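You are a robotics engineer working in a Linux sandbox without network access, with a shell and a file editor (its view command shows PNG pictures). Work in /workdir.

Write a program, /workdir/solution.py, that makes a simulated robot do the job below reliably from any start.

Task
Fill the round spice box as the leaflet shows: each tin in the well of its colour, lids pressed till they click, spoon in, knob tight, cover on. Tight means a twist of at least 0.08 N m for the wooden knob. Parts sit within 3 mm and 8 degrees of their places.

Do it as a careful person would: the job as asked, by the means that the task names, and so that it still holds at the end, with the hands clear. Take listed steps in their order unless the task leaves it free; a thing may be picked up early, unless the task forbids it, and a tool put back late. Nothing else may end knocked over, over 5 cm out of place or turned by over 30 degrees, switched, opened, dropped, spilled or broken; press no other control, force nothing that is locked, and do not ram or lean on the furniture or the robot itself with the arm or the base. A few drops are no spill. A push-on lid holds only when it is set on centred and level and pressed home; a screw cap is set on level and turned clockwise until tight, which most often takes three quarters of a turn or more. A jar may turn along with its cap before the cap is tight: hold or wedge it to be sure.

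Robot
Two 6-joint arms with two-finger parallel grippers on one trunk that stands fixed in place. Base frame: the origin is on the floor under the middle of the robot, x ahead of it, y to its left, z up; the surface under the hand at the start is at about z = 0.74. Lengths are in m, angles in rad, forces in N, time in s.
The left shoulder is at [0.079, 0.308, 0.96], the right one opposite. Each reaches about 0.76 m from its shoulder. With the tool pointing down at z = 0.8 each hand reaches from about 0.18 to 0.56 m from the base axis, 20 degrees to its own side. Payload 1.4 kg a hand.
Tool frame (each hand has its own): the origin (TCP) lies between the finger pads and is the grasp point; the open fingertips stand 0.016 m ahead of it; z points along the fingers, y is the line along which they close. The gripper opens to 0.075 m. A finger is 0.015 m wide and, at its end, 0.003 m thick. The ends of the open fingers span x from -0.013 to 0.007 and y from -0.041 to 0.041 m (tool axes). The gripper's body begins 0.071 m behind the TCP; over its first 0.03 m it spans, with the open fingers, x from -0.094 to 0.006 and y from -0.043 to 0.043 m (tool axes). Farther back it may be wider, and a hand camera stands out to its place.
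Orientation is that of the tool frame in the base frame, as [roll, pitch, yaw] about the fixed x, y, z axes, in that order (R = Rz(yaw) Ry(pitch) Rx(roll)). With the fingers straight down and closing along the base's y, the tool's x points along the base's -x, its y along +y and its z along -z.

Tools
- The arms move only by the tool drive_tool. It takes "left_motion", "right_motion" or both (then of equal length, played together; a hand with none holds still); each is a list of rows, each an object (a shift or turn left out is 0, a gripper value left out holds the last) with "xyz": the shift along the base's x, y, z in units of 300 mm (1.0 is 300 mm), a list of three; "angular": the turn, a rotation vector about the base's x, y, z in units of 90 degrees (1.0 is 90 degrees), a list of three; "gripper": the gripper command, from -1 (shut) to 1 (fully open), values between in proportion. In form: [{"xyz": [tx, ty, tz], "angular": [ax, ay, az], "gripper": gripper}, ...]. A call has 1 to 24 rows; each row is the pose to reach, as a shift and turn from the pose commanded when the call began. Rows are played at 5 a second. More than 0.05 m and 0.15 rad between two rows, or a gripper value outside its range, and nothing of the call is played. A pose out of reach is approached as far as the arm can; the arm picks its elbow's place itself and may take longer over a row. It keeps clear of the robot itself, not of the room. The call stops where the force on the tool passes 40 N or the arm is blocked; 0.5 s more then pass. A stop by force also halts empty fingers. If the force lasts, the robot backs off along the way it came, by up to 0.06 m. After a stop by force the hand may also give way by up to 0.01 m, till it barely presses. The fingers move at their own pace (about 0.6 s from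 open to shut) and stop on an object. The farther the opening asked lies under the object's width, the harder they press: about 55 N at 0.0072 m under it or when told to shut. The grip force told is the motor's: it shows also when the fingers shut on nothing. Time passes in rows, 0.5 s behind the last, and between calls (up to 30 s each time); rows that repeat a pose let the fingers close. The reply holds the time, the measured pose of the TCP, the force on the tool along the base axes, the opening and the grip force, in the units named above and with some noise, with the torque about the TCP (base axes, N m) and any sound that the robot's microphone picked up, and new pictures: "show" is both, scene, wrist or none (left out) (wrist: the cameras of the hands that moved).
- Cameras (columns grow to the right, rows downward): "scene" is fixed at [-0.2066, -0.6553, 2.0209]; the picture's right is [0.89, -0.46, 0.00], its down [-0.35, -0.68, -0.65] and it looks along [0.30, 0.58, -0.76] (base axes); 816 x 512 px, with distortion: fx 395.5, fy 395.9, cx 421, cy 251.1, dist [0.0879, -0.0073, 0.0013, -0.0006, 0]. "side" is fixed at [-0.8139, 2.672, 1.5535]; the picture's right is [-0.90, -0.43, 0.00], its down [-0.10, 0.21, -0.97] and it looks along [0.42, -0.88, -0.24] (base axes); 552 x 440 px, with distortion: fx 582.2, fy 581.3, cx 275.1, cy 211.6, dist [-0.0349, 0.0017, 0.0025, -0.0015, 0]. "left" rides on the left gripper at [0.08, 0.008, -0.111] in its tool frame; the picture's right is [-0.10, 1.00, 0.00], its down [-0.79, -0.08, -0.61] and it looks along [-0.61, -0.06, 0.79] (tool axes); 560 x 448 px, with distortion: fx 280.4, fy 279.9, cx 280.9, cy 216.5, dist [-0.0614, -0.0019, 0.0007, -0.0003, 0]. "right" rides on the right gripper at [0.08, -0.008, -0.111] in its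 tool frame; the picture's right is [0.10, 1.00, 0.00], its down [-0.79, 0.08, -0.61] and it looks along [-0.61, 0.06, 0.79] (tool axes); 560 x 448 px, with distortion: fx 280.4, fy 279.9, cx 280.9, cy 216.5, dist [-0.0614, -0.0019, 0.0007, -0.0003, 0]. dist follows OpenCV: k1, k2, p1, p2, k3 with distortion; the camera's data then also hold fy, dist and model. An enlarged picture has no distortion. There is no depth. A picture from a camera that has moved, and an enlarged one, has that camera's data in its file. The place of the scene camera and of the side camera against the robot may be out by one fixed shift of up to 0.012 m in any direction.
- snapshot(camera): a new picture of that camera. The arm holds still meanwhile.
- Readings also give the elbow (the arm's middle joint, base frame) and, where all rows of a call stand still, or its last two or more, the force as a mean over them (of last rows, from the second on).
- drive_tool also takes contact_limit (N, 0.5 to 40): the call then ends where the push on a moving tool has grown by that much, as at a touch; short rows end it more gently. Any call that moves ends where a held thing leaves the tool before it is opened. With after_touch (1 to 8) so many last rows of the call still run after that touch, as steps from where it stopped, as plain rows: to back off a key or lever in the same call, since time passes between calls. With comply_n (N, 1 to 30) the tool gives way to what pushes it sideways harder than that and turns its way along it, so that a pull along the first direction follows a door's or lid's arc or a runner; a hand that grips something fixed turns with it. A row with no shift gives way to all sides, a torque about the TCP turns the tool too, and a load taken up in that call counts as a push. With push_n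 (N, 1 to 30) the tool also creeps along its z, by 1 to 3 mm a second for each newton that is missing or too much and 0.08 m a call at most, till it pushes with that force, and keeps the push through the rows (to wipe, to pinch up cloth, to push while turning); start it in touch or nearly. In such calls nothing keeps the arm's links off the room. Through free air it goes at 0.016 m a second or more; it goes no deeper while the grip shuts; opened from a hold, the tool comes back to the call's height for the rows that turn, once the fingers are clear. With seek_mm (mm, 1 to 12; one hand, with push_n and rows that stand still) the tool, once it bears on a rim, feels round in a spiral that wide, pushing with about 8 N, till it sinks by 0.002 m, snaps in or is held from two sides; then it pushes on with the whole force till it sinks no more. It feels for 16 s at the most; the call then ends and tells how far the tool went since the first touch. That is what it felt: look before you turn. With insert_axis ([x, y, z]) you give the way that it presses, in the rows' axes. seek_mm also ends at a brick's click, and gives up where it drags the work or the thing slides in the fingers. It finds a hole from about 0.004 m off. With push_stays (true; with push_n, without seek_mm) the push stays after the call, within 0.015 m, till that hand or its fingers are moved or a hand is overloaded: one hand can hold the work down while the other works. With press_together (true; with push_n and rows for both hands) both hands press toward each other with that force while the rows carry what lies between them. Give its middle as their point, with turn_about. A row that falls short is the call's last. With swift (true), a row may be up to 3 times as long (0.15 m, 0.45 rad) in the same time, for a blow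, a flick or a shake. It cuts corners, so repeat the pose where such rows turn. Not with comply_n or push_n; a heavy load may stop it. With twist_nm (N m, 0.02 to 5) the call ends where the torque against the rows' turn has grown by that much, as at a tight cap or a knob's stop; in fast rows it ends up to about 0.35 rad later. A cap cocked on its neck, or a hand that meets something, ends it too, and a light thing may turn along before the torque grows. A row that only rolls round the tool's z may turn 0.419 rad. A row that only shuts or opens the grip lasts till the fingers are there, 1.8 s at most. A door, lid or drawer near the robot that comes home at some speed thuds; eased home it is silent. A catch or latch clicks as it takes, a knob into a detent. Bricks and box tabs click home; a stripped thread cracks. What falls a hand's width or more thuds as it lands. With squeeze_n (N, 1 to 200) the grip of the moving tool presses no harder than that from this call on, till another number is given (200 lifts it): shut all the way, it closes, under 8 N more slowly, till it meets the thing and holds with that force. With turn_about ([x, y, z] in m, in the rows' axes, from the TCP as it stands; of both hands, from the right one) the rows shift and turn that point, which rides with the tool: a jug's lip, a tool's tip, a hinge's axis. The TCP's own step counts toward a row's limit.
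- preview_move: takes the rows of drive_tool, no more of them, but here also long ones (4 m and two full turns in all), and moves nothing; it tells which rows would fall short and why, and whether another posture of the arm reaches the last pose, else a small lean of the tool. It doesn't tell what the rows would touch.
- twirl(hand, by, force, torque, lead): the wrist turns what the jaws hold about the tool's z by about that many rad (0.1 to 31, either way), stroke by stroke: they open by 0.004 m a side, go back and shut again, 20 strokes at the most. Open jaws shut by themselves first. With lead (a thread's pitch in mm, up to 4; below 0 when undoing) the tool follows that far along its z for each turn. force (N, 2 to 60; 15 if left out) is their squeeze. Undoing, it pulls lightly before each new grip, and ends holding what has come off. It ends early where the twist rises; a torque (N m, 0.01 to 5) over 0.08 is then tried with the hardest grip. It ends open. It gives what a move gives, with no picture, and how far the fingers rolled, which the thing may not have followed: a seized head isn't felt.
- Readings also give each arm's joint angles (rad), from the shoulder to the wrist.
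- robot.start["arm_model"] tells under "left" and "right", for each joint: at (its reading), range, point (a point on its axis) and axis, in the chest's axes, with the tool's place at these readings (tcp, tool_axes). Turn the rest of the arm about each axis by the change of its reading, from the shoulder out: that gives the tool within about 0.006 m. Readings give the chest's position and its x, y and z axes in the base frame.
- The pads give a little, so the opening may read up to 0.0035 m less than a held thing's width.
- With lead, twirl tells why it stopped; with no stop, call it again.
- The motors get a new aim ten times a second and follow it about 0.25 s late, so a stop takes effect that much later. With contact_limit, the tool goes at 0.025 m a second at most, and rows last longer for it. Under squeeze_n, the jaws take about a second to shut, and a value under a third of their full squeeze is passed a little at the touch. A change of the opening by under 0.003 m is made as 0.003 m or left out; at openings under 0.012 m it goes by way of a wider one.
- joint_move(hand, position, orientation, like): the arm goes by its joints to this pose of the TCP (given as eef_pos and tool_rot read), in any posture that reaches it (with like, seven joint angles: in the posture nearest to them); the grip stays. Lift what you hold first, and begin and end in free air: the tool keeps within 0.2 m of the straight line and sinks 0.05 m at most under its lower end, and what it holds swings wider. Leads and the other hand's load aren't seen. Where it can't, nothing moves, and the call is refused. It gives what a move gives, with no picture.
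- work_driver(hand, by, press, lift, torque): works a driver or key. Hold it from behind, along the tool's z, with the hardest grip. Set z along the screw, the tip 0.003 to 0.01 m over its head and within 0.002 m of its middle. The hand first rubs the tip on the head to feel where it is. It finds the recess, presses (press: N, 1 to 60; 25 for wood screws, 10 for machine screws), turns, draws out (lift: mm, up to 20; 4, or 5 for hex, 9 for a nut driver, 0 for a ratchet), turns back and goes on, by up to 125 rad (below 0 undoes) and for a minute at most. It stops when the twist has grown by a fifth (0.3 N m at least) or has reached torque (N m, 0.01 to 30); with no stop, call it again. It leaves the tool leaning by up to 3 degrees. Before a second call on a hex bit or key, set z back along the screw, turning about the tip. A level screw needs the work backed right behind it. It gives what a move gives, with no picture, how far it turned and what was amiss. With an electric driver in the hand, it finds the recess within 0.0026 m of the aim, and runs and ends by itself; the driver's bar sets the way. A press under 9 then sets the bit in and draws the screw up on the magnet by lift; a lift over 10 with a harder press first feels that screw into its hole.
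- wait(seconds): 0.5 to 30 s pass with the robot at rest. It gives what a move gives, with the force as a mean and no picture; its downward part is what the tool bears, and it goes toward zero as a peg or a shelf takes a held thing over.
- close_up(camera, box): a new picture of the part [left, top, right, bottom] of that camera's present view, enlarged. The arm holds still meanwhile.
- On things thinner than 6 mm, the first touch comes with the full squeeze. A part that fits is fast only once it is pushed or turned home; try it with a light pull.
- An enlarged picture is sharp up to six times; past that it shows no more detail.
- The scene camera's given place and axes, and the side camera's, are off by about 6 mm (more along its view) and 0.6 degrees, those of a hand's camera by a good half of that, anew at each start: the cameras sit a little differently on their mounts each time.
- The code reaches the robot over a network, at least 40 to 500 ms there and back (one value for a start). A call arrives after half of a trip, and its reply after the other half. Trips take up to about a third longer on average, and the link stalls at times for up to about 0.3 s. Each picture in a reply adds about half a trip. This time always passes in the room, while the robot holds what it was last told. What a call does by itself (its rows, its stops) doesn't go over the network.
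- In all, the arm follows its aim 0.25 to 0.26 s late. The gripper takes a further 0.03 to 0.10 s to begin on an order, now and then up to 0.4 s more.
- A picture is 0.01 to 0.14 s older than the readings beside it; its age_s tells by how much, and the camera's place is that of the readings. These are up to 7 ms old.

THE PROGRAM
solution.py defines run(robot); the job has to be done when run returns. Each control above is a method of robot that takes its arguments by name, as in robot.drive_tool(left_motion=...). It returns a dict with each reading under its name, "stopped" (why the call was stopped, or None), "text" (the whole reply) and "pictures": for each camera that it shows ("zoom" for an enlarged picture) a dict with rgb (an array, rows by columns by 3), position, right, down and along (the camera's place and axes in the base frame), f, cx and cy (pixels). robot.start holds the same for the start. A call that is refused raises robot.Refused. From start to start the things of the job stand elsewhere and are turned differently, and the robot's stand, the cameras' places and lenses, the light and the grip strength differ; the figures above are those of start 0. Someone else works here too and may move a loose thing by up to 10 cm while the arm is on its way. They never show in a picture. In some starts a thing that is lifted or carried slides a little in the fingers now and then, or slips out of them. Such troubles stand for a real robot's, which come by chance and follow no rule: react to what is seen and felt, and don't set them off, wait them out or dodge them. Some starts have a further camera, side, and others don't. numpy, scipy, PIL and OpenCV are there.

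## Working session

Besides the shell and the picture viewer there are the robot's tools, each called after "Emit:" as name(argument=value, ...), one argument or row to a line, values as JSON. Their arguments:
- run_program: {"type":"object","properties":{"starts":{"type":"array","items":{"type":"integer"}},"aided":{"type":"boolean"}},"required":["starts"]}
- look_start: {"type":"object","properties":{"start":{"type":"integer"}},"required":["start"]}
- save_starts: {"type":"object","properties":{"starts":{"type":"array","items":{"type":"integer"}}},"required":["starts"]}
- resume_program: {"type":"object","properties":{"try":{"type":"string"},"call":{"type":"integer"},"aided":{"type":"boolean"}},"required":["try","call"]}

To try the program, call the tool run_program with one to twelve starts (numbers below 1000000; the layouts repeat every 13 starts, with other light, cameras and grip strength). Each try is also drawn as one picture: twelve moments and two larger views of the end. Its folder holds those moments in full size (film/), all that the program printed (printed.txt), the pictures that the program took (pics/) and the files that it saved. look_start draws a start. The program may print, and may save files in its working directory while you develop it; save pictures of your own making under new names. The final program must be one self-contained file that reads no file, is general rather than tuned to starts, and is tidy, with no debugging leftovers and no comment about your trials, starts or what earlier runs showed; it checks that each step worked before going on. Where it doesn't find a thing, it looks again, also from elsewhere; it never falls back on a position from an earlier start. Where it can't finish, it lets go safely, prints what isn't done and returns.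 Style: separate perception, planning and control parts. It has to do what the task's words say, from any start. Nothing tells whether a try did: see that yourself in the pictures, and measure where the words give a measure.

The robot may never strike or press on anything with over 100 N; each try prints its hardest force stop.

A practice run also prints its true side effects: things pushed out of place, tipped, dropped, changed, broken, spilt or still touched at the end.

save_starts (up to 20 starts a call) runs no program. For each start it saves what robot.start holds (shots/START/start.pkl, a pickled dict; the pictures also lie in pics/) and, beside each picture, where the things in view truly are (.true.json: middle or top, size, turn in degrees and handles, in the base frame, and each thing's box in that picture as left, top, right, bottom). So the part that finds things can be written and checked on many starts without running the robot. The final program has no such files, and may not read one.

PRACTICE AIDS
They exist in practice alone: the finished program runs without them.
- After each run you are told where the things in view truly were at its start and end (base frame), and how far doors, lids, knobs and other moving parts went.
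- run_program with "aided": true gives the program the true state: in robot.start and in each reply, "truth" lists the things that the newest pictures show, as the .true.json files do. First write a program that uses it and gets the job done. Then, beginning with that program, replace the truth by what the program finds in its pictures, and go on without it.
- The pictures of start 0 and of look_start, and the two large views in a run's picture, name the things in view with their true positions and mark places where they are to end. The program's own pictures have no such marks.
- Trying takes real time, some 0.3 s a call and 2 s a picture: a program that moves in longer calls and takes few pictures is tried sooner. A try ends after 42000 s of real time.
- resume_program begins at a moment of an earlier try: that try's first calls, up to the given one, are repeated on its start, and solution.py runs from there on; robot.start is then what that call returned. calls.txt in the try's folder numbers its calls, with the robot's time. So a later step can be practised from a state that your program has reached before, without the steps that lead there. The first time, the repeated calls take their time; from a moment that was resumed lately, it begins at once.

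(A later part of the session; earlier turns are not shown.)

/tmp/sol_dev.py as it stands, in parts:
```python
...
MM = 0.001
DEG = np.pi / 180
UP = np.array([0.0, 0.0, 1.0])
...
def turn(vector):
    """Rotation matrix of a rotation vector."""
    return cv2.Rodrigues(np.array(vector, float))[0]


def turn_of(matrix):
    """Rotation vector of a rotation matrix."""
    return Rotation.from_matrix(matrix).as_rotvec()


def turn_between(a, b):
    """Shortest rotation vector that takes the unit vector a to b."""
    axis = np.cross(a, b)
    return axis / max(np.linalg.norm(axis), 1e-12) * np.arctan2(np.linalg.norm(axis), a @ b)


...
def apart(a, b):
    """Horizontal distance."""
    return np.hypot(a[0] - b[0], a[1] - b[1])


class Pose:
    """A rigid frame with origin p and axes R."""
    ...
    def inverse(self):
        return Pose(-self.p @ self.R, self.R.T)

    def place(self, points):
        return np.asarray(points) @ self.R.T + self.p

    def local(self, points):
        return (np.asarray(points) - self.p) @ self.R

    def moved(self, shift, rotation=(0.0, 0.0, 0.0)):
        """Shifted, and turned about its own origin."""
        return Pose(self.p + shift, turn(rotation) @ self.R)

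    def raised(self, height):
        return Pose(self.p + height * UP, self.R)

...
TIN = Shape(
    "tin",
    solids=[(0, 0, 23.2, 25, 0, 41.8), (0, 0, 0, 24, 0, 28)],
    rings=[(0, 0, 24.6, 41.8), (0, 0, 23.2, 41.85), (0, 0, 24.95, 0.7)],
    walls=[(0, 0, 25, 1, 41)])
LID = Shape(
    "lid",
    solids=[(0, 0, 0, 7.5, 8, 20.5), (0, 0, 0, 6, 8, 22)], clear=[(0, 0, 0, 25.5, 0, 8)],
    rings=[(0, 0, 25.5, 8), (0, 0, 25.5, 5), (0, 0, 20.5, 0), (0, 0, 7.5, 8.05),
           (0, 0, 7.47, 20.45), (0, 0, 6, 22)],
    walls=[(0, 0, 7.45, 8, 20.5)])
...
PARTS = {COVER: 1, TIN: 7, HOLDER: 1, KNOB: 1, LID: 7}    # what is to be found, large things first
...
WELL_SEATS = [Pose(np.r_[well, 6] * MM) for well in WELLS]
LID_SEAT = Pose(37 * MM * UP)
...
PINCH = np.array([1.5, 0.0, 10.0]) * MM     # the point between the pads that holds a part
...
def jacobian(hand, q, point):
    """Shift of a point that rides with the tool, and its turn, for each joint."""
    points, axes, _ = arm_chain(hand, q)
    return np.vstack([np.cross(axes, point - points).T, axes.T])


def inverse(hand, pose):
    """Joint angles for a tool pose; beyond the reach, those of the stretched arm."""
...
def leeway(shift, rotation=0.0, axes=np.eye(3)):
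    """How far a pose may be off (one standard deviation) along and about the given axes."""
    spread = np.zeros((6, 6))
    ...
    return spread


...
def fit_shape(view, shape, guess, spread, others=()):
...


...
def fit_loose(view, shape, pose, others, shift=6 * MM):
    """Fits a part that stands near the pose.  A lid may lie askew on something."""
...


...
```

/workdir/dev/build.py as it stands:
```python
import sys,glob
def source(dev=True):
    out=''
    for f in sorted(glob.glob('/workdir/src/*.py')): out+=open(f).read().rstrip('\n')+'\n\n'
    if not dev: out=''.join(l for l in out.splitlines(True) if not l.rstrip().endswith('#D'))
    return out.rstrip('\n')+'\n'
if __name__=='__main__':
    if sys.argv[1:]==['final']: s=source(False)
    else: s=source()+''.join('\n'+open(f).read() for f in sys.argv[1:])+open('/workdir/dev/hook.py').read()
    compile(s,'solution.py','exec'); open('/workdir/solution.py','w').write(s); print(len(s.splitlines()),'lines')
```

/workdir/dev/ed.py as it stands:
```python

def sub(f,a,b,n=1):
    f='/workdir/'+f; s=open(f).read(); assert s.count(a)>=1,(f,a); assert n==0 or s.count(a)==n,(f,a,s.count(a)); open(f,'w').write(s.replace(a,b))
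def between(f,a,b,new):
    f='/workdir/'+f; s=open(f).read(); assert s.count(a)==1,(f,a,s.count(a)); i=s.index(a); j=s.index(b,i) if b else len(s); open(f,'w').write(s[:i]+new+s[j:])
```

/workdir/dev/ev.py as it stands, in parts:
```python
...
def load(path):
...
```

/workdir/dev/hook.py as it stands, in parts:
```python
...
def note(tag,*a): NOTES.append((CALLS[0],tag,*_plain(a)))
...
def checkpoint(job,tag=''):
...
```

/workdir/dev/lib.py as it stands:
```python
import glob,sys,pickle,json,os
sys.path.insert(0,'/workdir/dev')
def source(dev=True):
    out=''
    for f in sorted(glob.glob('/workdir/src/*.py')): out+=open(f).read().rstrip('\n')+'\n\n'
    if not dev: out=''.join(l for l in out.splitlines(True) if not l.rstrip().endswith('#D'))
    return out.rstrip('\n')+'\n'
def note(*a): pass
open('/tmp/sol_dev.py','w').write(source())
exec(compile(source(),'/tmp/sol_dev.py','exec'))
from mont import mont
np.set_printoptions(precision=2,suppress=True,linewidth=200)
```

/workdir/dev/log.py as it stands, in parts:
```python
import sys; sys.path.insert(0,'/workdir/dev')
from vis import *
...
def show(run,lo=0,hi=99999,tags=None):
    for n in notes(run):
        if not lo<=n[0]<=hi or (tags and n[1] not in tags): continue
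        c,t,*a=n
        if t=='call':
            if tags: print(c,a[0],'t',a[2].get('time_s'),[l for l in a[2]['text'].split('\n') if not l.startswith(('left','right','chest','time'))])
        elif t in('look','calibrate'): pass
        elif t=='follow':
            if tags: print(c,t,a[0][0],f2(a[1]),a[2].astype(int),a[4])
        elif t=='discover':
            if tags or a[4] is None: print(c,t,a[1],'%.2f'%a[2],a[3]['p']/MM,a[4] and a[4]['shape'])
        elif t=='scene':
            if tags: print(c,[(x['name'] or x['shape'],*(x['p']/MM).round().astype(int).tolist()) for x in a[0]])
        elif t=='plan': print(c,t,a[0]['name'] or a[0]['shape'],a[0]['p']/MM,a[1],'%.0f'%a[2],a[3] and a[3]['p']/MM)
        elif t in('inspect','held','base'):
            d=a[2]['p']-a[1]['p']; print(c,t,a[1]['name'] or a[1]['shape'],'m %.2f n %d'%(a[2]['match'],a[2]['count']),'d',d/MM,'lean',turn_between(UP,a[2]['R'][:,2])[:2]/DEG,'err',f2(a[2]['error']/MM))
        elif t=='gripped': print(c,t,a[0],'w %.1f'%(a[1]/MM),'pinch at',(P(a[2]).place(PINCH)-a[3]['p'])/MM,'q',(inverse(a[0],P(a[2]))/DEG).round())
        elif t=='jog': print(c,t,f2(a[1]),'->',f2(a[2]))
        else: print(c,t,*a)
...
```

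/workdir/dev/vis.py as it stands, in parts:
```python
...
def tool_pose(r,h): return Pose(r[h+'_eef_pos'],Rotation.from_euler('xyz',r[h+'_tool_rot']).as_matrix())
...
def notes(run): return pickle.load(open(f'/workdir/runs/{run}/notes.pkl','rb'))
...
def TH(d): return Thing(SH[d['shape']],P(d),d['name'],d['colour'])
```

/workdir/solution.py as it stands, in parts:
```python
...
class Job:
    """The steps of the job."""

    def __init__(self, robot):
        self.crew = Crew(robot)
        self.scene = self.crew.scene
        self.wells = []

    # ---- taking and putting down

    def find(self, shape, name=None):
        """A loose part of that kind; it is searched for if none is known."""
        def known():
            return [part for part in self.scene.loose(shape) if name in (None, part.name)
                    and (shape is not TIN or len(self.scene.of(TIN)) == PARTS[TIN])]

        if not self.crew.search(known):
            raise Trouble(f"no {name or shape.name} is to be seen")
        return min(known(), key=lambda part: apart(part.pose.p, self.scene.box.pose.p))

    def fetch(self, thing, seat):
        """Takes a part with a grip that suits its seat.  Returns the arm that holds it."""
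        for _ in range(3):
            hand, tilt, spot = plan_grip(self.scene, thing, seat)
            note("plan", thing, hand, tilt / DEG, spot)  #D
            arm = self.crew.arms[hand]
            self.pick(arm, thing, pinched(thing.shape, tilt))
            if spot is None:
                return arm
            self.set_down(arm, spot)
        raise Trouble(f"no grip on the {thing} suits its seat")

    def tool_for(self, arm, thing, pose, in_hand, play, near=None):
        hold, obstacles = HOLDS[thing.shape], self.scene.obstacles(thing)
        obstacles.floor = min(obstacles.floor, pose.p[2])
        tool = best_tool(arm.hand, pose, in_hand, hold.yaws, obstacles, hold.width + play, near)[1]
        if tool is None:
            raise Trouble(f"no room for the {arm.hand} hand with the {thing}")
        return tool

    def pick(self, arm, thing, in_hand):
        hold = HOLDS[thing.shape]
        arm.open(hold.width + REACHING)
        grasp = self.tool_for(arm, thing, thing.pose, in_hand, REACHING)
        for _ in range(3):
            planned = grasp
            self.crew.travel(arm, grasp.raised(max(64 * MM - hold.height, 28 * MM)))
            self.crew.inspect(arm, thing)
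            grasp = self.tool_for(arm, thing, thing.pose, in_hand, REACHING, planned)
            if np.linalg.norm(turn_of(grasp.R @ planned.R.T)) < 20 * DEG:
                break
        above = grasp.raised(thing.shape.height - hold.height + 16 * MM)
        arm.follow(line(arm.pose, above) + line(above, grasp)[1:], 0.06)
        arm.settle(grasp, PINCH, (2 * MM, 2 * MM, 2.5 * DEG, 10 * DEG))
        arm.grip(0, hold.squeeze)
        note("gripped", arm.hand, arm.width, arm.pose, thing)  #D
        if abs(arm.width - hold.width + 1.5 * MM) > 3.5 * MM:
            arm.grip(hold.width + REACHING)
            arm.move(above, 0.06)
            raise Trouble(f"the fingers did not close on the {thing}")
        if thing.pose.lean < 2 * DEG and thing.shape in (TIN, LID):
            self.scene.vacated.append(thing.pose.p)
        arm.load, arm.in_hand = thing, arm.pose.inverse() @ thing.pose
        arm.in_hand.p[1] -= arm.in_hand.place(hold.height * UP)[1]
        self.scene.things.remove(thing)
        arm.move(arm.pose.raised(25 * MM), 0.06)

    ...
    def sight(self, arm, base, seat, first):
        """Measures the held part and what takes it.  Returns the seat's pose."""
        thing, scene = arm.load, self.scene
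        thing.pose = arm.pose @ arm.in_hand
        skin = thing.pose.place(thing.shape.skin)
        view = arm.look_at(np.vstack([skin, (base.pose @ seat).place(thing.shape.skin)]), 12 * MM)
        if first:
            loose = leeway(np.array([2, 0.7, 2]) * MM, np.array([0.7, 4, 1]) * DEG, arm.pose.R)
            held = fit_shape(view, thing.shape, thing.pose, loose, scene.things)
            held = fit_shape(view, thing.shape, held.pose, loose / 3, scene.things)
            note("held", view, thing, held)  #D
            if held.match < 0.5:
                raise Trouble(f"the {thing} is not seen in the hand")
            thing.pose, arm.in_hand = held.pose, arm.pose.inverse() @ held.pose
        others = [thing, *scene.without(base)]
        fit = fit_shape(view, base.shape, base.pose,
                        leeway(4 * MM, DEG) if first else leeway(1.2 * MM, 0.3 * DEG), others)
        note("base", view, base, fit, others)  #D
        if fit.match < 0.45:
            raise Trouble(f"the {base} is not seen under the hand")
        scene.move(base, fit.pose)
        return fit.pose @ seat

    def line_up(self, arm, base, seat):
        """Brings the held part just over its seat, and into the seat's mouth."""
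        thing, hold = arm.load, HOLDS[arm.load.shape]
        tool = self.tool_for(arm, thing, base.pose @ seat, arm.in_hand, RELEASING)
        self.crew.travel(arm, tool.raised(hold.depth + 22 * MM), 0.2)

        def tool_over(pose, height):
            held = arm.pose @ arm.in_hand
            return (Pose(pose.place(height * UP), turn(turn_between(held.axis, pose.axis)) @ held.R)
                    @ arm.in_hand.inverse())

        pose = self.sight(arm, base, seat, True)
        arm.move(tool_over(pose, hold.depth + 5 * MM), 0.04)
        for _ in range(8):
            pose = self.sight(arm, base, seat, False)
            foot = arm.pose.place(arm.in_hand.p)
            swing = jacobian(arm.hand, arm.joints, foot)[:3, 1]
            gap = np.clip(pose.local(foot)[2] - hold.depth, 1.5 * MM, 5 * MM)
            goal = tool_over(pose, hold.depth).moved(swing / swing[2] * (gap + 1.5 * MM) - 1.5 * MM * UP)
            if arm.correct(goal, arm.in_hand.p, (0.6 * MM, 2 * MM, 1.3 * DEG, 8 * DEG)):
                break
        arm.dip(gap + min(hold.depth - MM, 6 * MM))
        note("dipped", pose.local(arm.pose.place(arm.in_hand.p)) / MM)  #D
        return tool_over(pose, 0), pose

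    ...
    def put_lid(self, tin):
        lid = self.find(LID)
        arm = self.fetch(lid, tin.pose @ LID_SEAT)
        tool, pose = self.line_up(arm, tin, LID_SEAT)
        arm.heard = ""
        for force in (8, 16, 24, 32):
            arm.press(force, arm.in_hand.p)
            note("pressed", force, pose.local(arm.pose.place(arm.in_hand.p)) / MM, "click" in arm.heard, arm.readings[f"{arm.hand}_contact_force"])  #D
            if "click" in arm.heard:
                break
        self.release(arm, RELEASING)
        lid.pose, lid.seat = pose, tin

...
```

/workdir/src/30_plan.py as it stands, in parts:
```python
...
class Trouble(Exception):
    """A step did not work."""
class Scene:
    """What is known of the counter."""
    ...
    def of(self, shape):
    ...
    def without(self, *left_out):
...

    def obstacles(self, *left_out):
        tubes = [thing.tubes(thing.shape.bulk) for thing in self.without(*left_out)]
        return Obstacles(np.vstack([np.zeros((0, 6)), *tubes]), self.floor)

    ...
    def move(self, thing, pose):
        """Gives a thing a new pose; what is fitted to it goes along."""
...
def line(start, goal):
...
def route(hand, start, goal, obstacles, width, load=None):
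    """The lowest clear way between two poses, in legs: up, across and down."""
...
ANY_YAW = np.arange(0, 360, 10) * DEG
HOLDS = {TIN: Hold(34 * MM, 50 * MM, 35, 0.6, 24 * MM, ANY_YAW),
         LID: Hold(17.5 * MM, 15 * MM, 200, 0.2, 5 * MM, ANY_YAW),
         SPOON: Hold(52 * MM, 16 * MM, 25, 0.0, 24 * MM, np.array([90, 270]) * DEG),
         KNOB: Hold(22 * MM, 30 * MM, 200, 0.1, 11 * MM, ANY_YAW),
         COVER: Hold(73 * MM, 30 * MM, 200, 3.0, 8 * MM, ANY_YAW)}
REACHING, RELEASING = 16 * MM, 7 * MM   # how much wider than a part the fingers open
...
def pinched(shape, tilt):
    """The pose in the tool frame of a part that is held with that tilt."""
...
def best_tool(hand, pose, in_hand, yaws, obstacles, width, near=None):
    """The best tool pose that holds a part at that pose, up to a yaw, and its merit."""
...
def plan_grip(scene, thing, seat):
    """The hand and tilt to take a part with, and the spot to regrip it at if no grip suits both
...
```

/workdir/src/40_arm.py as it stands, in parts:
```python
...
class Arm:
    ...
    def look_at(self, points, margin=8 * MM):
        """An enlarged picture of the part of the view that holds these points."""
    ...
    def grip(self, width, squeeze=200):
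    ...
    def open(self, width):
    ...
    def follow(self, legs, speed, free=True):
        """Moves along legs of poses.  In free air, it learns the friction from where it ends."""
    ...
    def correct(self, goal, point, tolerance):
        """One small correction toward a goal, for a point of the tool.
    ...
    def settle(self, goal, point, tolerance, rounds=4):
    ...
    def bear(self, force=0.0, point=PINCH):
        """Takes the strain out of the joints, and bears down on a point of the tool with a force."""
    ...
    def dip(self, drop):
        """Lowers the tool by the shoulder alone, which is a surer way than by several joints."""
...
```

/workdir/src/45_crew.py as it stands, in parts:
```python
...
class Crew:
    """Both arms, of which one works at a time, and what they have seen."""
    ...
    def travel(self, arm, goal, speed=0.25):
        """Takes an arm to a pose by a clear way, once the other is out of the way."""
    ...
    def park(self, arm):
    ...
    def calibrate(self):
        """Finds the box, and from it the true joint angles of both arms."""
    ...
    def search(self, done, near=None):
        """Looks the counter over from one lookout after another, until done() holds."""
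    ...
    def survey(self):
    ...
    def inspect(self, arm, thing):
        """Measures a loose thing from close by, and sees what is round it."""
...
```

```bash
cd /workdir && cat > src/50_job.py <<'E'
class Job:
    """The steps of the job."""

    def __init__(self, robot):
        self.crew = Crew(robot)
        self.scene = self.crew.scene
        self.wells = []

    # ---- taking and putting down

    def find(self, shape, name=None):
        """A loose part of that kind; it is searched for if none is known."""
        def known():
            return [part for part in self.scene.loose(shape) if name in (None, part.name)
                    and (shape is not TIN or len(self.scene.of(TIN)) == PARTS[TIN])]

        if not self.crew.search(known):
            raise Trouble(f"no {name or shape.name} is to be seen")
        return min(known(), key=lambda part: apart(part.pose.p, self.scene.box.pose.p))

    def fetch(self, thing, seat):
        """Takes a part with a grip that suits its seat.  Returns the arm that holds it."""
        for _ in range(3):
            hand, tilt, spot = plan_grip(self.scene, thing, seat)
            note("plan", thing, hand, tilt / DEG, spot)  #D
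            arm = self.crew.arms[hand]
            self.pick(arm, thing, pinched(thing.shape, tilt))
            if spot is None:
                return arm
            self.set_down(arm, spot)
        raise Trouble(f"no grip on the {thing} suits its seat")

    def tool_for(self, arm, thing, pose, in_hand, play, near=None):
        hold, obstacles = HOLDS[thing.shape], self.scene.obstacles(thing)
        obstacles.floor = min(obstacles.floor, pose.p[2])
        tool = best_tool(arm.hand, pose, in_hand, hold.yaws, obstacles, hold.width + play, near)[1]
        if tool is None:
            raise Trouble(f"no room for the {arm.hand} hand with the {thing}")
        return tool

    def pick(self, arm, thing, in_hand):
        hold = HOLDS[thing.shape]
        arm.open(hold.width + REACHING)
        grasp = self.tool_for(arm, thing, thing.pose, in_hand, REACHING)
        for _ in range(3):
            planned = grasp
            self.crew.travel(arm, grasp.raised(max(64 * MM - hold.height, 32 * MM)))
            self.crew.inspect(arm, thing)
            grasp = self.tool_for(arm, thing, thing.pose, in_hand, REACHING, planned)
            if np.linalg.norm(turn_of(grasp.R @ planned.R.T)) < 20 * DEG:
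                break
        above = grasp.raised(24 * MM)
        arm.follow([line(arm.pose, above), line(above, grasp)], 0.06)
        arm.settle(grasp, PINCH, (2.2 * MM, 2.5 * MM, 3 * DEG, 10 * DEG))
        arm.grip(0, hold.squeeze)
        note("gripped", arm.hand, arm.width, arm.pose, thing)  #D
        if abs(arm.width - hold.width + 1.5 * MM) > 3.5 * MM:
            arm.grip(hold.width + REACHING)
            arm.move(above)
            raise Trouble(f"the fingers did not close on the {thing}")
        if thing.pose.lean < 2 * DEG and thing.shape in (TIN, LID):
            self.scene.vacated.append(thing.pose.p)
        arm.load, arm.in_hand = thing, arm.pose.inverse() @ thing.pose
        arm.in_hand.p[1] -= arm.in_hand.place(hold.height * UP)[1]
        self.scene.things = self.scene.apart_from(thing)
        arm.move(arm.pose.raised(28 * MM))

    def release(self, arm, play):
        thing = arm.load
        arm.bear()
        thing.pose, arm.load = arm.pose @ arm.in_hand, None
        self.scene.things.append(thing)
        arm.grip(HOLDS[thing.shape].width + play)
        arm.move(arm.pose.raised(28 * MM))

    def set_down(self, arm, spot):
        thing = arm.load
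        tool = self.tool_for(arm, thing, spot, arm.in_hand, REACHING)
        self.crew.travel(arm, tool.raised(18 * MM))
        arm.move(tool.raised(-11 * MM), 0.03, free=False)
        self.release(arm, REACHING)

    # ---- fitting

    def sight(self, arm, base, seat, first):
        """Measures the held part and what takes it.  Returns the seat's pose."""
        thing, scene = arm.load, self.scene
        thing.pose = arm.pose @ arm.in_hand
        skin = thing.pose.place(thing.shape.skin)
        view = arm.look_at(np.vstack([skin, (base.pose @ seat).place(thing.shape.skin)]), 30 * MM)
        loose = leeway(np.array([2, 0.7, 2]) * MM, np.array([0.7, 4, 1]) * DEG, arm.pose.R)
        held = fit_shape(view, thing.shape, thing.pose, loose / (1 if first else 2), scene.things)
        held = fit_shape(view, thing.shape, held.pose, loose / 3, scene.things)
        note("held", view, thing, held)  #D
        if held.match < 0.4:
            raise Trouble(f"the {thing} is not seen in the hand")
        thing.pose, arm.in_hand = held.pose, arm.pose.inverse() @ held.pose
        others = [thing, *scene.without(base)]
        fit = fit_shape(view, base.shape, base.pose,
                        leeway(4 * MM, DEG) if first else leeway(1.5 * MM, 0.3 * DEG), others)
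        note("base", view, base, fit, others)  #D
        if fit.match < 0.4:
            raise Trouble(f"the {base} is not seen under the hand")
        scene.move(base, fit.pose)
        return fit.pose @ seat

    def line_up(self, arm, base, seat):
        """Brings the held part just over its seat, and into the seat's mouth."""
        thing, hold = arm.load, HOLDS[arm.load.shape]
        tool = self.tool_for(arm, thing, base.pose @ seat, arm.in_hand, RELEASING)
        self.crew.travel(arm, tool.raised(hold.depth + 24 * MM), 0.2)

        def tool_over(pose, height):
            held = arm.pose @ arm.in_hand
            R = pose.R if thing.shape.has_yaw else turn(turn_between(held.axis, pose.axis)) @ held.R
            return Pose(pose.place(height * UP), R) @ arm.in_hand.inverse()

        for step in range(10):
            pose = self.sight(arm, base, seat, step == 0)
            foot = arm.pose.place(arm.in_hand.p)
            gap = pose.local(foot)[2] - hold.depth
            swing = jacobian(arm.hand, arm.joints, foot)[:3, 1]
            if not MM < gap < 10 * MM:
                arm.move(tool_over(pose, hold.depth).moved(5 * MM * swing / swing[2]), 0.04)
            elif arm.correct(tool_over(pose, hold.depth).moved(gap * swing / swing[2]), arm.in_hand.p,
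                             (0.9 * MM, 8 * MM, 1.8 * DEG, 6 * DEG)):
                break
        arm.dip(gap + min(hold.depth, 7 * MM))
        note("dipped", pose.local(arm.pose.place(arm.in_hand.p)) / MM)  #D
        return tool_over(pose, 0), pose

    def check_seated(self, arm, thing, base, seat):
        scene = self.scene
        thing.pose = base.pose @ seat
        view = arm.look_at(thing.pose.place(thing.shape.skin), 40 * MM)
        fit = fit_shape(view, base.shape, base.pose, leeway(2.5 * MM, 0.5 * DEG), scene.without(base))
        note("base", view, base, fit, scene.without(base))  #D
        scene.move(base, fit.pose)
        thing.pose = base.pose @ seat
        part = fit_loose(view, thing.shape, thing.pose, scene.without(thing), 2 * MM)
        note("seated", view, thing, part)  #D
        thing.seat = base

    def put_tin(self, name):
        box, seat = self.scene.box, WELL_SEATS[self.wells.index(name)]
        tin = self.find(TIN, name)
        arm = self.fetch(tin, box.pose @ seat)
        tool, pose = self.line_up(arm, box, seat)
        arm.move(tool.raised(-3 * MM), 0.04, free=False)
        note("lowered", pose.local(arm.pose.place(arm.in_hand.p)) / MM)  #D
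        self.release(arm, RELEASING)
        self.check_seated(arm, tin, box, seat)

    def put_lid(self, name):
        box, seat = self.scene.box, WELL_SEATS[self.wells.index(name)] @ LID_SEAT
        lid = self.find(LID)
        arm = self.fetch(lid, box.pose @ seat)
        tool, pose = self.line_up(arm, box, seat)
        arm.heard = ""
        for force in (8, 16, 24, 32):
            arm.bear(force, arm.in_hand.p)
            note("pressed", force, pose.local(arm.pose.place(arm.in_hand.p)) / MM, "click" in arm.heard, arm.readings[f"{arm.hand}_contact_force"])  #D
            if "click" in arm.heard:
                break
        self.release(arm, RELEASING)
        self.check_seated(arm, lid, box, seat)
E
python - <<'E'
import sys; sys.path.insert(0,'/workdir/dev')
from ed import *
sub('src/30_plan.py','''    def obstacles(self, *left_out):
        tubes = [thing.tubes(thing.shape.bulk) for thing in self.without(*left_out)]''','''    def apart_from(self, part):
        """All things but that part and what is fitted to it."""
        return [thing for thing in self.things if part is None or part not in (thing, thing.seat)]

    def obstacles(self, left_out=None):
        tubes = [thing.tubes(thing.shape.bulk) for thing in self.apart_from(left_out)]''')
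sub('dev/log.py',"t in('inspect','held','base')","t in('inspect','held','base','seated')")
E
cat > dev/x_job.py <<'E'
def experiment(robot):
    job=Job(robot); job.wells=job.crew.calibrate(); job.crew.survey(); checkpoint(job,'survey')
    print({s.name:len(job.scene.of(s)) for s in PARTS}, CALLS[0])
    for k in (0,1,6,2,5,3,4): job.put_tin(job.wells[k]); checkpoint(job,'tin')
    for k in (0,1,6,2,5,3,4): job.put_lid(job.wells[k]); checkpoint(job,'lid')
    for a in job.crew.arms.values(): job.crew.park(a)
E
python dev/build.py dev/x_job.py && cat > /tmp/t.py <<'E'
import sys,time; sys.path.insert(0,'/workdir/dev')
from vis import *
N=notes('013_start0')
sc=Scene(); sc.things=[TH(d) for d in [n for n in N if n[1]=='scene'][-1][2]]
t=[t for t in sc.things if t.name=='cumin'][0]
ob=sc.obstacles(t); ob.floor=t.pose.p[2]
m,g=best_tool('left',t.pose,pinched(TIN,40*DEG),ANY_YAW,ob,0.066)
r=[n for n in N if n[1]=='call' and n[2]=='drive_tool'][-1][4]
st=tool_pose(r,'left'); goal=g.raised(0.03); ob=sc.obstacles()
t0=time.time(); L=route('left',st,goal,ob,0.066); print(time.time()-t0,[len(l) for l in L]); print(np.array([p.p for l in L for p in l][::4])/MM)
E
python /tmp/t.py
```

```text
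1661 lines
0.08080410957336426 [2, 43, 3]
[[506.5   15.1  818.3 ]
 [509.9   42.93 818.38]
 [513.19  96.83 818.38]
 [514.47 147.49 818.38]
 [516.82 194.92 818.38]
 [522.74 240.24 818.38]
 [533.73 285.43 818.38]
 [549.97 332.84 818.38]
 [570.29 384.76 818.38]
 [592.29 442.89 818.38]
 [612.65 507.98 818.38]
 [627.63 579.54 818.38]]
```

Emit:
run_program(
  starts=[0],
)

```text
start 0: the program ran to its end; ended at 595 s after 362 calls; force stops 0; side effects: spice lid is still touched; picture: runs/014_start0/film.png
truly, at the start (base frame, m): round spice box middle [0.454, -0.008, 0.755], turned -90.0 degrees; turmeric tin middle [0.458, 0.417, 0.765], turned -90.0 degrees; chili tin middle [0.293, 0.616, 0.761], turned -34.0 degrees; salt tin middle [0.438, 0.545, 0.761], turned 90.0 degrees; mint tin middle [0.264, -0.064, 0.761], turned -48.0 degrees; cumin tin middle [0.636, 0.578, 0.761], turned 43.0 degrees; mustard tin middle [0.458, 0.335, 0.765], turned -90.0 degrees; coriander tin middle [0.63, 0.299, 0.761], turned 61.0 degrees; spice spoon middle [0.439, -0.38, 0.777], turned -90.0 degrees; glazed box cover middle [0.479, -0.245, 0.779], turned -90.0 degrees; clear lid middle [0.557, 0.422, 0.755], turned -6.0 degrees; clear lid middle [0.381, 0.143, 0.751], turned 83.0 degrees; clear lid middle [0.381, 0.252, 0.755], turned 54.0 degrees; clear lid middle [0.539, 0.273, 0.755], turned 6.0 degrees; clear lid middle [0.286, 0.241, 0.755], turned -2.0 degrees; clear lid middle [0.37, -0.532, 0.751], turned 69.0 degrees
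truly, at the end (base frame, m): round spice box middle [0.454, -0.009, 0.755], turned -90.0 degrees; turmeric tin middle [0.454, -0.009, 0.767], turned -154.0 degrees; chili tin middle [0.454, -0.067, 0.767], turned 169.0 degrees; salt tin middle [0.504, -0.038, 0.767], turned 8.0 degrees; mint tin middle [0.505, 0.02, 0.767], turned 7.0 degrees; cumin tin middle [0.454, 0.05, 0.767], turned -50.0 degrees; mustard tin middle [0.404, 0.021, 0.767], turned -100.0 degrees; coriander tin middle [0.403, -0.038, 0.767], turned 29.0 degrees; spice spoon middle [0.439, -0.38, 0.777], turned -90.0 degrees; glazed box cover middle [0.479, -0.245, 0.779], turned -90.0 degrees; clear lid middle [0.557, 0.422, 0.755], turned -6.0 degrees; clear lid middle [0.454, -0.009, 0.794], turned 76.0 degrees; clear lid middle [0.505, 0.02, 0.794], turned 31.0 degrees; clear lid middle [0.503, -0.039, 0.821], turned -34.0 degrees; clear lid middle [0.286, 0.241, 0.755], turned -2.0 degrees; clear lid middle [0.37, -0.532, 0.751], turned 69.0 degrees
{'cover': 1, 'tin': 7, 'spoon holder': 1, 'knob': 1, 'lid': 7} 87
Traceback (most recent call last):
  File "solution.py", line 1643, in run
    try: _run(_Rec(robot))
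         ~~~~^^^^^^^^^^^^^
  File "solution.py", line 1609, in experiment
    for k in (0,1,6,2,5,3,4): job.put_lid(job.wells[k]); checkpoint(job,'lid')
                              ~~~~~~~~~~~^^^^^^^^^^^^^^
  File "solution.py", line 1595, in put_lid
    tool, pose = self.line_up(arm, box, seat)
                 ~~~~~~~~~~~~^^^^^^^^^^^^^^^^
  File "solution.py", line 1556, in line_up
    pose = self.sight(arm, base, seat, step == 0)
  File "solution.py", line 1540, in sight
    raise Trouble(f"the {base} is not seen under the hand")
<run_path>.Trouble: the box is not seen under the hand

calls 362 real s 847 cpu 85
```

```bash
cd /workdir && python dev/log.py 014_start0 87 300 plan,correct,dipped,lowered,seated,checkpoint,gripped,inspect | cut -c1-150; python dev/log.py 014_start0 290 400 | cut -c1-170
```

```text
87 checkpoint survey
87 plan turmeric [456.8 420.2 742.3] left 15 None
90 inspect turmeric m 0.81 n 190 d [-2.1 -1.4 -1.5] lean [1.4 0.7] err [0.14 0.06 0.19]
91 correct left [ 1.2  0.5  0.3  0.  -0.2 -0.1]
92 gripped left w 49.3 pinch at [-0.8 -1.1 33.7] q [ 16.  38. 100.  28.  -3.  -4.]
97 correct left [1.6 1.2 0.  0.1 0.  0. ]
99 correct left [-0.2 -0.5 -0.  -0.4  0.4 -0. ]
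100 dipped [-1.1  0.  20. ]
101 lowered [-1.6 -0.7 -1.2]
105 seated turmeric m 0.74 n 158 d [ 0.1  0.4 -0. ] lean [-0.1 -0.2] err [0.19 0.19 0.21]
105 checkpoint tin
105 plan mint [262.8 -66.1 737.9] left 15 None
108 inspect mint m 0.85 n 188 d [ 0.9 -4.1  3.8] lean [-0.5  0.3] err [0.08 0.13 0.17]
109 correct left [ 1.6 -1.5  0.4  0.1 -0.4 -0.1]
110 gripped left w 49.0 pinch at [-1.1  1.2 33.3] q [-61.  39.  97.  28.   1.  -1.]
115 correct left [-0.6 -2.8 -0.  -0.1 -0.2 -0. ]
117 correct left [-0.7  1.   0.   0.9 -0.1 -0. ]
119 correct left [-0.7  0.7  0.   0.8 -0.  -0. ]
121 correct left [-2.3  1.1  0.   0.7  0.1 -0. ]
125 correct left [-0.9 -2.1 -0.  -0.1 -0.5 -0. ]
127 correct left [-1.9  1.4  0.   0.8 -0.2 -0. ]
129 correct left [ 0.3 -0.1  0.   0.6 -0.5 -0. ]
130 dipped [-1.2 -0.5 16.3]
131 lowered [ 0.  -0.5  0.1]
135 seated mint m 0.92 n 156 d [ 0.5  0.5 -0.7] lean [ 0.1 -0.1] err [0.27 0.09 0.23]
135 checkpoint tin
135 plan salt [434. 550. 740.] left 22 None
138 inspect salt m 0.91 n 188 d [ 0.1 -1.8 -1.2] lean [1.2 0.9] err [0.13 0.08 0.16]
139 correct left [ 2.5  1.1  1.5  0.2 -0.5 -0.2]
140 correct left [ 0.4 -0.1  0.3 -0.1  0.1 -0.5]
141 gripped left w 49.0 pinch at [ 0.1 -0.6 33.6] q [33. 40. 98. 20. -0.  3.]
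146 correct left [ 0.2  2.9 -0.  -0.3  0.  -0. ]
148 correct left [-1.7 -0.1 -0.  -1.   0.6 -0. ]
150 correct left [-2.2  2.  -0.  -0.4  0.5 -0. ]
154 correct left [ 0.3  1.9 -0.  -0.3  0.  -0. ]
156 correct left [-1.4  0.9 -0.  -0.7  0.6 -0. ]
158 correct left [-1.5  1.1 -0.  -0.6  0.8 -0. ]
160 correct left [-1.4  1.  -0.  -0.6  0.8 -0. ]
162 correct left [-1.2  1.  -0.  -0.5  0.8 -0. ]
164 dipped [-1.4  0.8 17.3]
165 lowered [ 0.5 -0.2  0.6]
169 seated salt m 0.86 n 154 d [-0.2 -0.6  0.1] lean [-0.2  0. ] err [0.19 0.23 0.21]
169 checkpoint tin
169 plan cumin [631.7 583.6 735.1] left 40 [454.7 418.8 740.7]
172 inspect cumin m 0.84 n 198 d [ 2.1 -1.2  4.4] lean [1.1 0.7] err [0.16 0.1  0.1 ]
173 correct left [ 3.5  2.2  5.9  0.4 -0.7  0.1]
174 correct left [ 3.8  0.3  7.   0.  -0.3 -0. ]
175 correct left [0.3 1.  2.6 0.1 0.7 0.4]
176 correct left [ 0.4  1.   2.9 -0.2  0.5  0.8]
178 gripped left w 49.0 pinch at [ 0.6 -0.3 32.8] q [25. 69. 48. 22. -4. -2.]
184 plan cumin [464.1 422.5 741.3] left 15 None
186 inspect cumin m 0.83 n 189 d [-3.   2.4 -0.5] lean [1.3 0.7] err [0.14 0.07 0.17]
187 correct left [ 0.1  0.9  1.1  0.2 -0.   0. ]
188 gripped left w 49.0 pinch at [-0.3 -1.7 31.7] q [16. 40. 97. 28. -2. -4.]
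193 correct left [ 0.6  0.8 -0.   0.1  0.1 -0. ]
195 correct left [-0.7  0.3 -0.  -0.   0.4 -0. ]
196 dipped [-0.9  0.8 19.7]
197 lowered [-1.   0.5  0.1]
201 seated cumin m 0.82 n 156 d [-0.5  0.4 -0.1] lean [ 0.  -0.1] err [0.15 0.24 0.23]
201 checkpoint tin
201 plan chili [291.9 619.4 743. ] left 28 None
204 inspect chili m 0.87 n 195 d [-5.2  1.5 -2. ] lean [1.4 1.4] err [0.11 0.12 0.14]
205 correct left [ 1.4  0.1 -0.5  0.2 -0.1 -0.2]
206 gripped left w 49.0 pinch at [-1.  -1.8 33.1] q [ 54.  26. 123.   2.   0.   5.]
212 correct left [-0.5  1.3 -0.   0.2  0.5 -0. ]
214 correct left [ 0.2  0.2 -0.  -0.2  0.1 -0. ]
215 dipped [-1.1  0.2 17.3]
216 lowered [ 0.6 -0.9  1.8]
220 seated chili m 0.81 n 154 d [-0.3 -1.3 -0.2] lean [-0.7  0.1] err [0.15 0.3  0.19]
220 checkpoint tin
220 plan mustard [458.9 334.  741.5] left 15 None
223 inspect mustard m 0.81 n 193 d [-2.9  3.7 -1.6] lean [1.1 0.5] err [0.13 0.05 0.17]
224 correct left [ 0.8  0.6  0.9 -0.  -0.3  0.3]
225 gripped left w 49.3 pinch at [-1.6 -1.1 31.6] q [  5.  36. 104.  26.   0.   5.]
230 correct left [ 1.1 -0.5  0.   0.3  0.1 -0. ]
232 correct left [ 0.8 -0.6  0.   0.6  0.6  0. ]
236 correct left [ 0.6 -0.7  0.  -0.1 -0.3 -0. ]
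238 correct left [ 0.7 -0.7  0.   0.  -0.2 -0. ]
240 correct left [ 0.8 -0.8  0.   0.2 -0.  -0. ]
242 correct left [ 0.6 -0.7 -0.   0.2  0.2  0. ]
246 correct left [-0.4 -0.   0.   0.1 -0.  -0. ]
247 dipped [-0.3  0.6 17.1]
248 lowered [0.2 0.3 0.9]
252 seated mustard m 0.85 n 157 d [ 0.2  0.7 -0.3] lean [0.  0.2] err [0.26 0.11 0.23]
252 checkpoint tin
252 plan coriander [631.5 302.9 740.7] left 34 None
255 inspect coriander m 0.82 n 195 d [-1.4 -3.6 -3.9] lean [0.7 0.3] err [0.16 0.05 0.14]
256 correct left [ 0.5 -2.8  0.1 -0.  -0.  -0.2]
257 correct left [ 0.1 -0.7 -0.6  0.9 -0.   0.2]
258 gripped left w 49.0 pinch at [ 0.1 -0.2 34.6] q [-0. 56. 72. 19.  0.  0.]
264 correct left [ 1.4  1.5 -0.   1.2  1.2 -0. ]
266 correct left [ 0.1  0.4 -0.   1.   1.6 -0. ]
268 correct left [-0.1  0.3 -0.   0.9  1.8 -0. ]
270 correct left [-0.2  0.3 -0.   0.8  1.7 -0. ]
272 correct left [-0.2  0.4 -0.   0.7  1.5 -0. ]
274 correct left [-0.2  0.4 -0.   0.7  1.4 -0. ]
278 correct left [ 0.4  3.1 -0.   0.3  0.3 -0. ]
280 correct left [-0.7  0.4 -0.  -0.3  0.6 -0. ]
281 dipped [-0.3  0.7 19.7]
282 lowered [-0.3 -0.8 -0.8]
286 seated coriander m 0.79 n 155 d [-0.1 -0.8  0.1] lean [-0.2 -0.1] err [0.29 0.2  0.18]
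286 checkpoint tin
286 plan lid [377.3 142.1 737.8] left 15 None
289 inspect lid m 0.88 n 280 d [ 1.8 -0.3 -0.4] lean [0.3 0.3] err [0.13 0.09 0.22]
290 correct left [-0.6  0.  -0.9  0.1  0.1 -0. ]
291 gripped left w 13.3 pinch at [ 0.8  0.  18.2] q [-26.  31. 117.  17.   1.   4.]
296 correct left [-2.5 -2.1 -0.  -0.1  0.1 -0. ]
298 correct left [-0.9  0.4 -0.   0.6 -0.4  0. ]
290 correct left [-0.6  0.  -0.9  0.1  0.1 -0. ]
291 gripped left w 13.3 pinch at [ 0.8  0.  18.2] q [-26.  31. 117.  17.   1.   4.]
294 held lid m 0.77 n 265 d [0.  0.2 0.4] lean [ 0.1 -0.1] err [0.1  0.09 0.13]
294 base box m 0.68 n 271 d [-2.3 -0.4 -2.2] lean [-0.1 -0.1] err [0.08 0.08 0.13]
296 held lid m 0.72 n 282 d [-0.   0.   0.1] lean [-0.  -0.2] err [0.09 0.08 0.12]
296 base box m 0.74 n 218 d [-0.1 -0.7  0.2] lean [-0.1 -0.1] err [0.08 0.08 0.13]
296 correct left [-2.5 -2.1 -0.  -0.1  0.1 -0. ]
297 jog [ 0.    0.21  0.    0.    0.87 -0.22] -> [ 0.18  0.15 -0.2   0.09  0.89 -0.1 ]
298 held lid m 0.73 n 282 d [-0.  0. -0.] lean [-0.7  0.3] err [0.09 0.09 0.12]
298 base box m 0.71 n 231 d [1.2 0.9 0.6] lean [-0.1 -0.1] err [0.09 0.1  0.15]
298 correct left [-0.9  0.4 -0.   0.6 -0.4  0. ]
299 jog [ 0.    0.29  0.    0.    0.   -0.22] -> [ 0.03  0.39  0.1  -0.2  -0.05 -0.14]
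300 held lid m 0.74 n 291 d [-0.  0.  0.] lean [-0.6  0.6] err [0.09 0.08 0.12]
300 base box m 0.74 n 243 d [ 0.4  0.2 -0.3] lean [-0.3 -0.2] err [0.09 0.09 0.14]
302 held lid m 0.73 n 294 d [ 0.1 -0.  -0.1] lean [0.2 0.5] err [0.09 0.08 0.12]
302 base box m 0.74 n 216 d [-0.7 -1.1  0.9] lean [-0.2 -0.3] err [0.09 0.09 0.14]
304 held lid m 0.70 n 281 d [-0.1  0.1  0.1] lean [-0.  -0.4] err [0.1  0.09 0.13]
304 base box m 0.69 n 277 d [-0.5  0.2  0.2] lean [-0.2 -0.2] err [0.08 0.07 0.12]
304 correct left [-2.  -1.3 -0.  -0.2  0.2 -0. ]
305 jog [ 0.    0.22  0.    0.    0.   -2.31] -> [ 0.1   0.19 -0.2   0.08 -0.01 -2.98]
306 held lid m 0.73 n 282 d [ 0. -0. -0.] lean [-0.7  0.2] err [0.09 0.08 0.12]
306 base box m 0.69 n 241 d [ 0.6  0.8 -0.8] lean [-0.1 -0.1] err [0.08 0.08 0.14]
306 correct left [-0.4  0.9 -0.   0.6 -0.3  0. ]
307 jog [0.   0.26 0.   0.   0.   0.5 ] -> [ 0.08 -0.06  0.12 -0.13  0.01  0.63]
308 held lid m 0.70 n 277 d [ 0.  0. -0.] lean [-0.5  0. ] err [0.1  0.08 0.12]
308 base box m 0.69 n 250 d [ 0.6  0.4 -0. ] lean [-0.1 -0.1] err [0.08 0.08 0.13]
308 correct left [-0.7  0.4 -0.   0.4 -0.1  0. ]
309 dipped [-0.5 -0.3  2.7]
310 pressed 8 [-1.   1.   0.1] False [-0.2, -1.3, 5.0]
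311 pressed 16 [-2.   0.7 -1.8] False [-0.2, -1.0, 14.3]
312 pressed 24 [-3.   0.4 -4.4] False [-3.3, 3.0, 21.5]
313 pressed 32 [ -7.1   2.8 -12. ] False [-2.1, 1.3, 28.3]
317 base box m 0.77 n 343 d [-0.2 -0.6  0.8] lean [-0.2 -0.2] err [0.06 0.06 0.1 ]
317 seated lid m 0.70 n 302 d [0.3 0.  0.2] lean [-0.2 -0.1] err [0.11 0.09 0.19]
317 checkpoint lid
317 plan lid [380.7 250.8 742.5] left 15 None
320 inspect lid m 0.86 n 281 d [-1.6  2.1 -1.2] lean [0.8 0.3] err [0.14 0.05 0.23]
321 correct left [-1.2  0.6 -0.8 -0.2  0.1 -0.1]
322 gripped left w 13.3 pinch at [ 1.7 -0.7 18.2] q [ -9.  26. 126.  14.  -1.   1.]
325 held lid m 0.77 n 271 d [ 0.2  0.2 -0.7] lean [ 0.1 -0.5] err [0.11 0.07 0.13]
325 base box m 0.58 n 223 d [ 1.2 -0.1 -1.4] lean [0.7 0.9] err [0.13 0.08 0.27]
327 held lid m 0.78 n 299 d [ 0.  0. -0.] lean [1.  1.2] err [0.09 0.06 0.12]
327 base box m 0.77 n 237 d [-1.4  2.3 -0.2] lean [0.1 0.3] err [0.09 0.05 0.22]
327 correct left [-0.6  2.6  0.  -0.9 -0.9  0. ]
328 jog [0.   0.   0.   0.36 0.   1.9 ] -> [-0.05  0.25 -1.22  1.   -0.1   2.29]
329 held lid m 0.76 n 282 d [-0.  0. -0.] lean [1.6 0.9] err [0.1  0.07 0.13]
329 base box m 0.76 n 293 d [ 0.3 -0.2  0.4] lean [0.1 0. ] err [0.08 0.06 0.16]
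329 correct left [-1.   0.4  0.  -1.5 -0.9 -0. ]
330 jog [ 0.    0.    0.    0.21  0.   -0.26] -> [-0.    0.01 -0.13  0.    0.   -0.  ]
331 held lid m 0.77 n 282 d [ 0.  0. -0.] lean [1.6 0.8] err [0.1  0.07 0.13]
331 base box m 0.76 n 288 d [ 0.4 -0.1  0.1] lean [ 0.1 -0.1] err [0.08 0.06 0.16]
331 correct left [-1.2  0.6 -0.  -1.5 -0.9 -0. ]
332 jog [ 0.    0.    0.    0.25  0.   -0.2 ] -> [ 0.01 -0.27  0.01 -0.26 -0.02 -0.11]
333 held lid m 0.78 n 272 d [-0. -0.  0.] lean [1.2 0.4] err [0.1  0.07 0.14]
333 base box m 0.77 n 271 d [-0.1  0.2 -0.2] lean [ 0.  -0.2] err [0.08 0.06 0.17]
333 correct left [-2.3  1.4 -0.  -1.1 -0.6 -0. ]
334 jog [0.   0.   0.   0.56 0.   0.  ] -> [ 0.03  0.17 -0.37  0.78  0.11  0.04]
335 held lid m 0.78 n 281 d [0. 0. 0.] lean [1.4 0.9] err [0.1  0.07 0.13]
335 base box m 0.78 n 270 d [ 0.4 -0.3  0.1] lean [-0.  -0.2] err [0.08 0.06 0.17]
335 correct left [ 0.2 -0.2 -0.  -1.4 -1.1 -0. ]
336 jog [ 0.   -0.11  0.    0.    0.    0.  ] -> [-0.02  0.04 -0.41  0.2  -0.   -0.02]
337 held lid m 0.78 n 276 d [ 0.  0. -0.] lean [1.4 0.8] err [0.1  0.07 0.13]
337 base box m 0.77 n 276 d [-0.3 -0.1  0. ] lean [-0.  -0.2] err [0.08 0.06 0.17]
337 correct left [-0.3  0.1 -0.  -1.4 -0.9 -0. ]
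338 jog [ 0.    0.    0.    0.    0.   -0.14] -> [ 0.01  0.08 -1.12  0.36 -0.01 -0.1 ]
339 held lid m 0.77 n 261 d [-0.1 -0.   0.1] lean [0.9 0.2] err [0.11 0.08 0.14]
339 base box m 0.74 n 267 d [-0.3  0.4 -0.3] lean [ 0.  -0.1] err [0.08 0.06 0.19]
341 held lid m 0.76 n 277 d [ 0.1 -0.  -0.1] lean [-0.3 -0.1] err [0.1  0.07 0.13]
341 base box m 0.74 n 264 d [ 0.6 -0.3  0.9] lean [-0.1 -0.1] err [0.08 0.06 0.16]
341 correct left [ 0.4  2.4 -0.   0.2  0.1  0. ]
342 jog [0.   0.3  0.   0.   0.   2.27] -> [-0.06  0.31 -0.47 -0.05 -0.01  2.69]
343 held lid m 0.76 n 276 d [-0. -0.  0.] lean [ 0.2 -0.7] err [0.1  0.08 0.13]
343 base box m 0.81 n 233 d [-0.4 -0.4 -0.6] lean [-0.1 -0.2] err [0.08 0.06 0.16]
343 correct left [-2.6  1.3 -0.  -0.3  0.5 -0. ]
344 jog [ 0.    0.    0.    0.6   0.   -0.31] -> [ 0.01  0.15 -0.37  0.58 -0.02 -0.37]
345 dipped [-0.2 -0.2  0.5]
346 pressed 8 [-0.8 -0.4 -0.3] False [1.3, -0.5, 6.6]
347 pressed 16 [-1.9 -0.7 -2.5] False [-7.2, 4.0, 12.4]
348 pressed 24 [-2.6 -1.1 -5.2] False [-4.9, 4.1, 21.6]
349 pressed 32 [ -7.1   0.4 -13.2] False [-3.6, 2.6, 28.4]
353 base box m 0.76 n 235 d [-0.9 -1.8 -0.4] lean [-0.1 -0.3] err [0.08 0.06 0.2 ]
353 seated lid m 0.78 n 304 d [ 0.5 -0.6 -0.1] lean [-0.1 -0.1] err [0.1  0.09 0.18]
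353 checkpoint lid
353 plan lid [538.7 275.6 745.4] left 22 None
356 inspect lid m 0.88 n 279 d [-1.7 -1.8 -3.9] lean [0.8 0.3] err [0.16 0.04 0.21]
357 correct left [ 0.8 -2.6  1.6 -0.  -0.3 -0.2]
358 jog [ 0.   -0.23  0.    0.    0.77  0.  ] -> [ 0.08 -0.28 -0.01 -0.02  0.71  0.08]
358 correct left [-0.2 -1.1 -0.6  0.6 -0.   0.1]
359 gripped left w 13.3 pinch at [ 0.3  0.8 18.1] q [-3. 47. 88. 23. -1. -3.]
362 held lid m 0.72 n 249 d [ 0.5 -0.4  0.2] lean [-0.8 -0.4] err [0.12 0.12 0.13]
362 base box m 0.37 n 457 d [ 4.  -2.8 11.4] lean [-2.4 -0.9] err [0.11 0.12 0.21]
```

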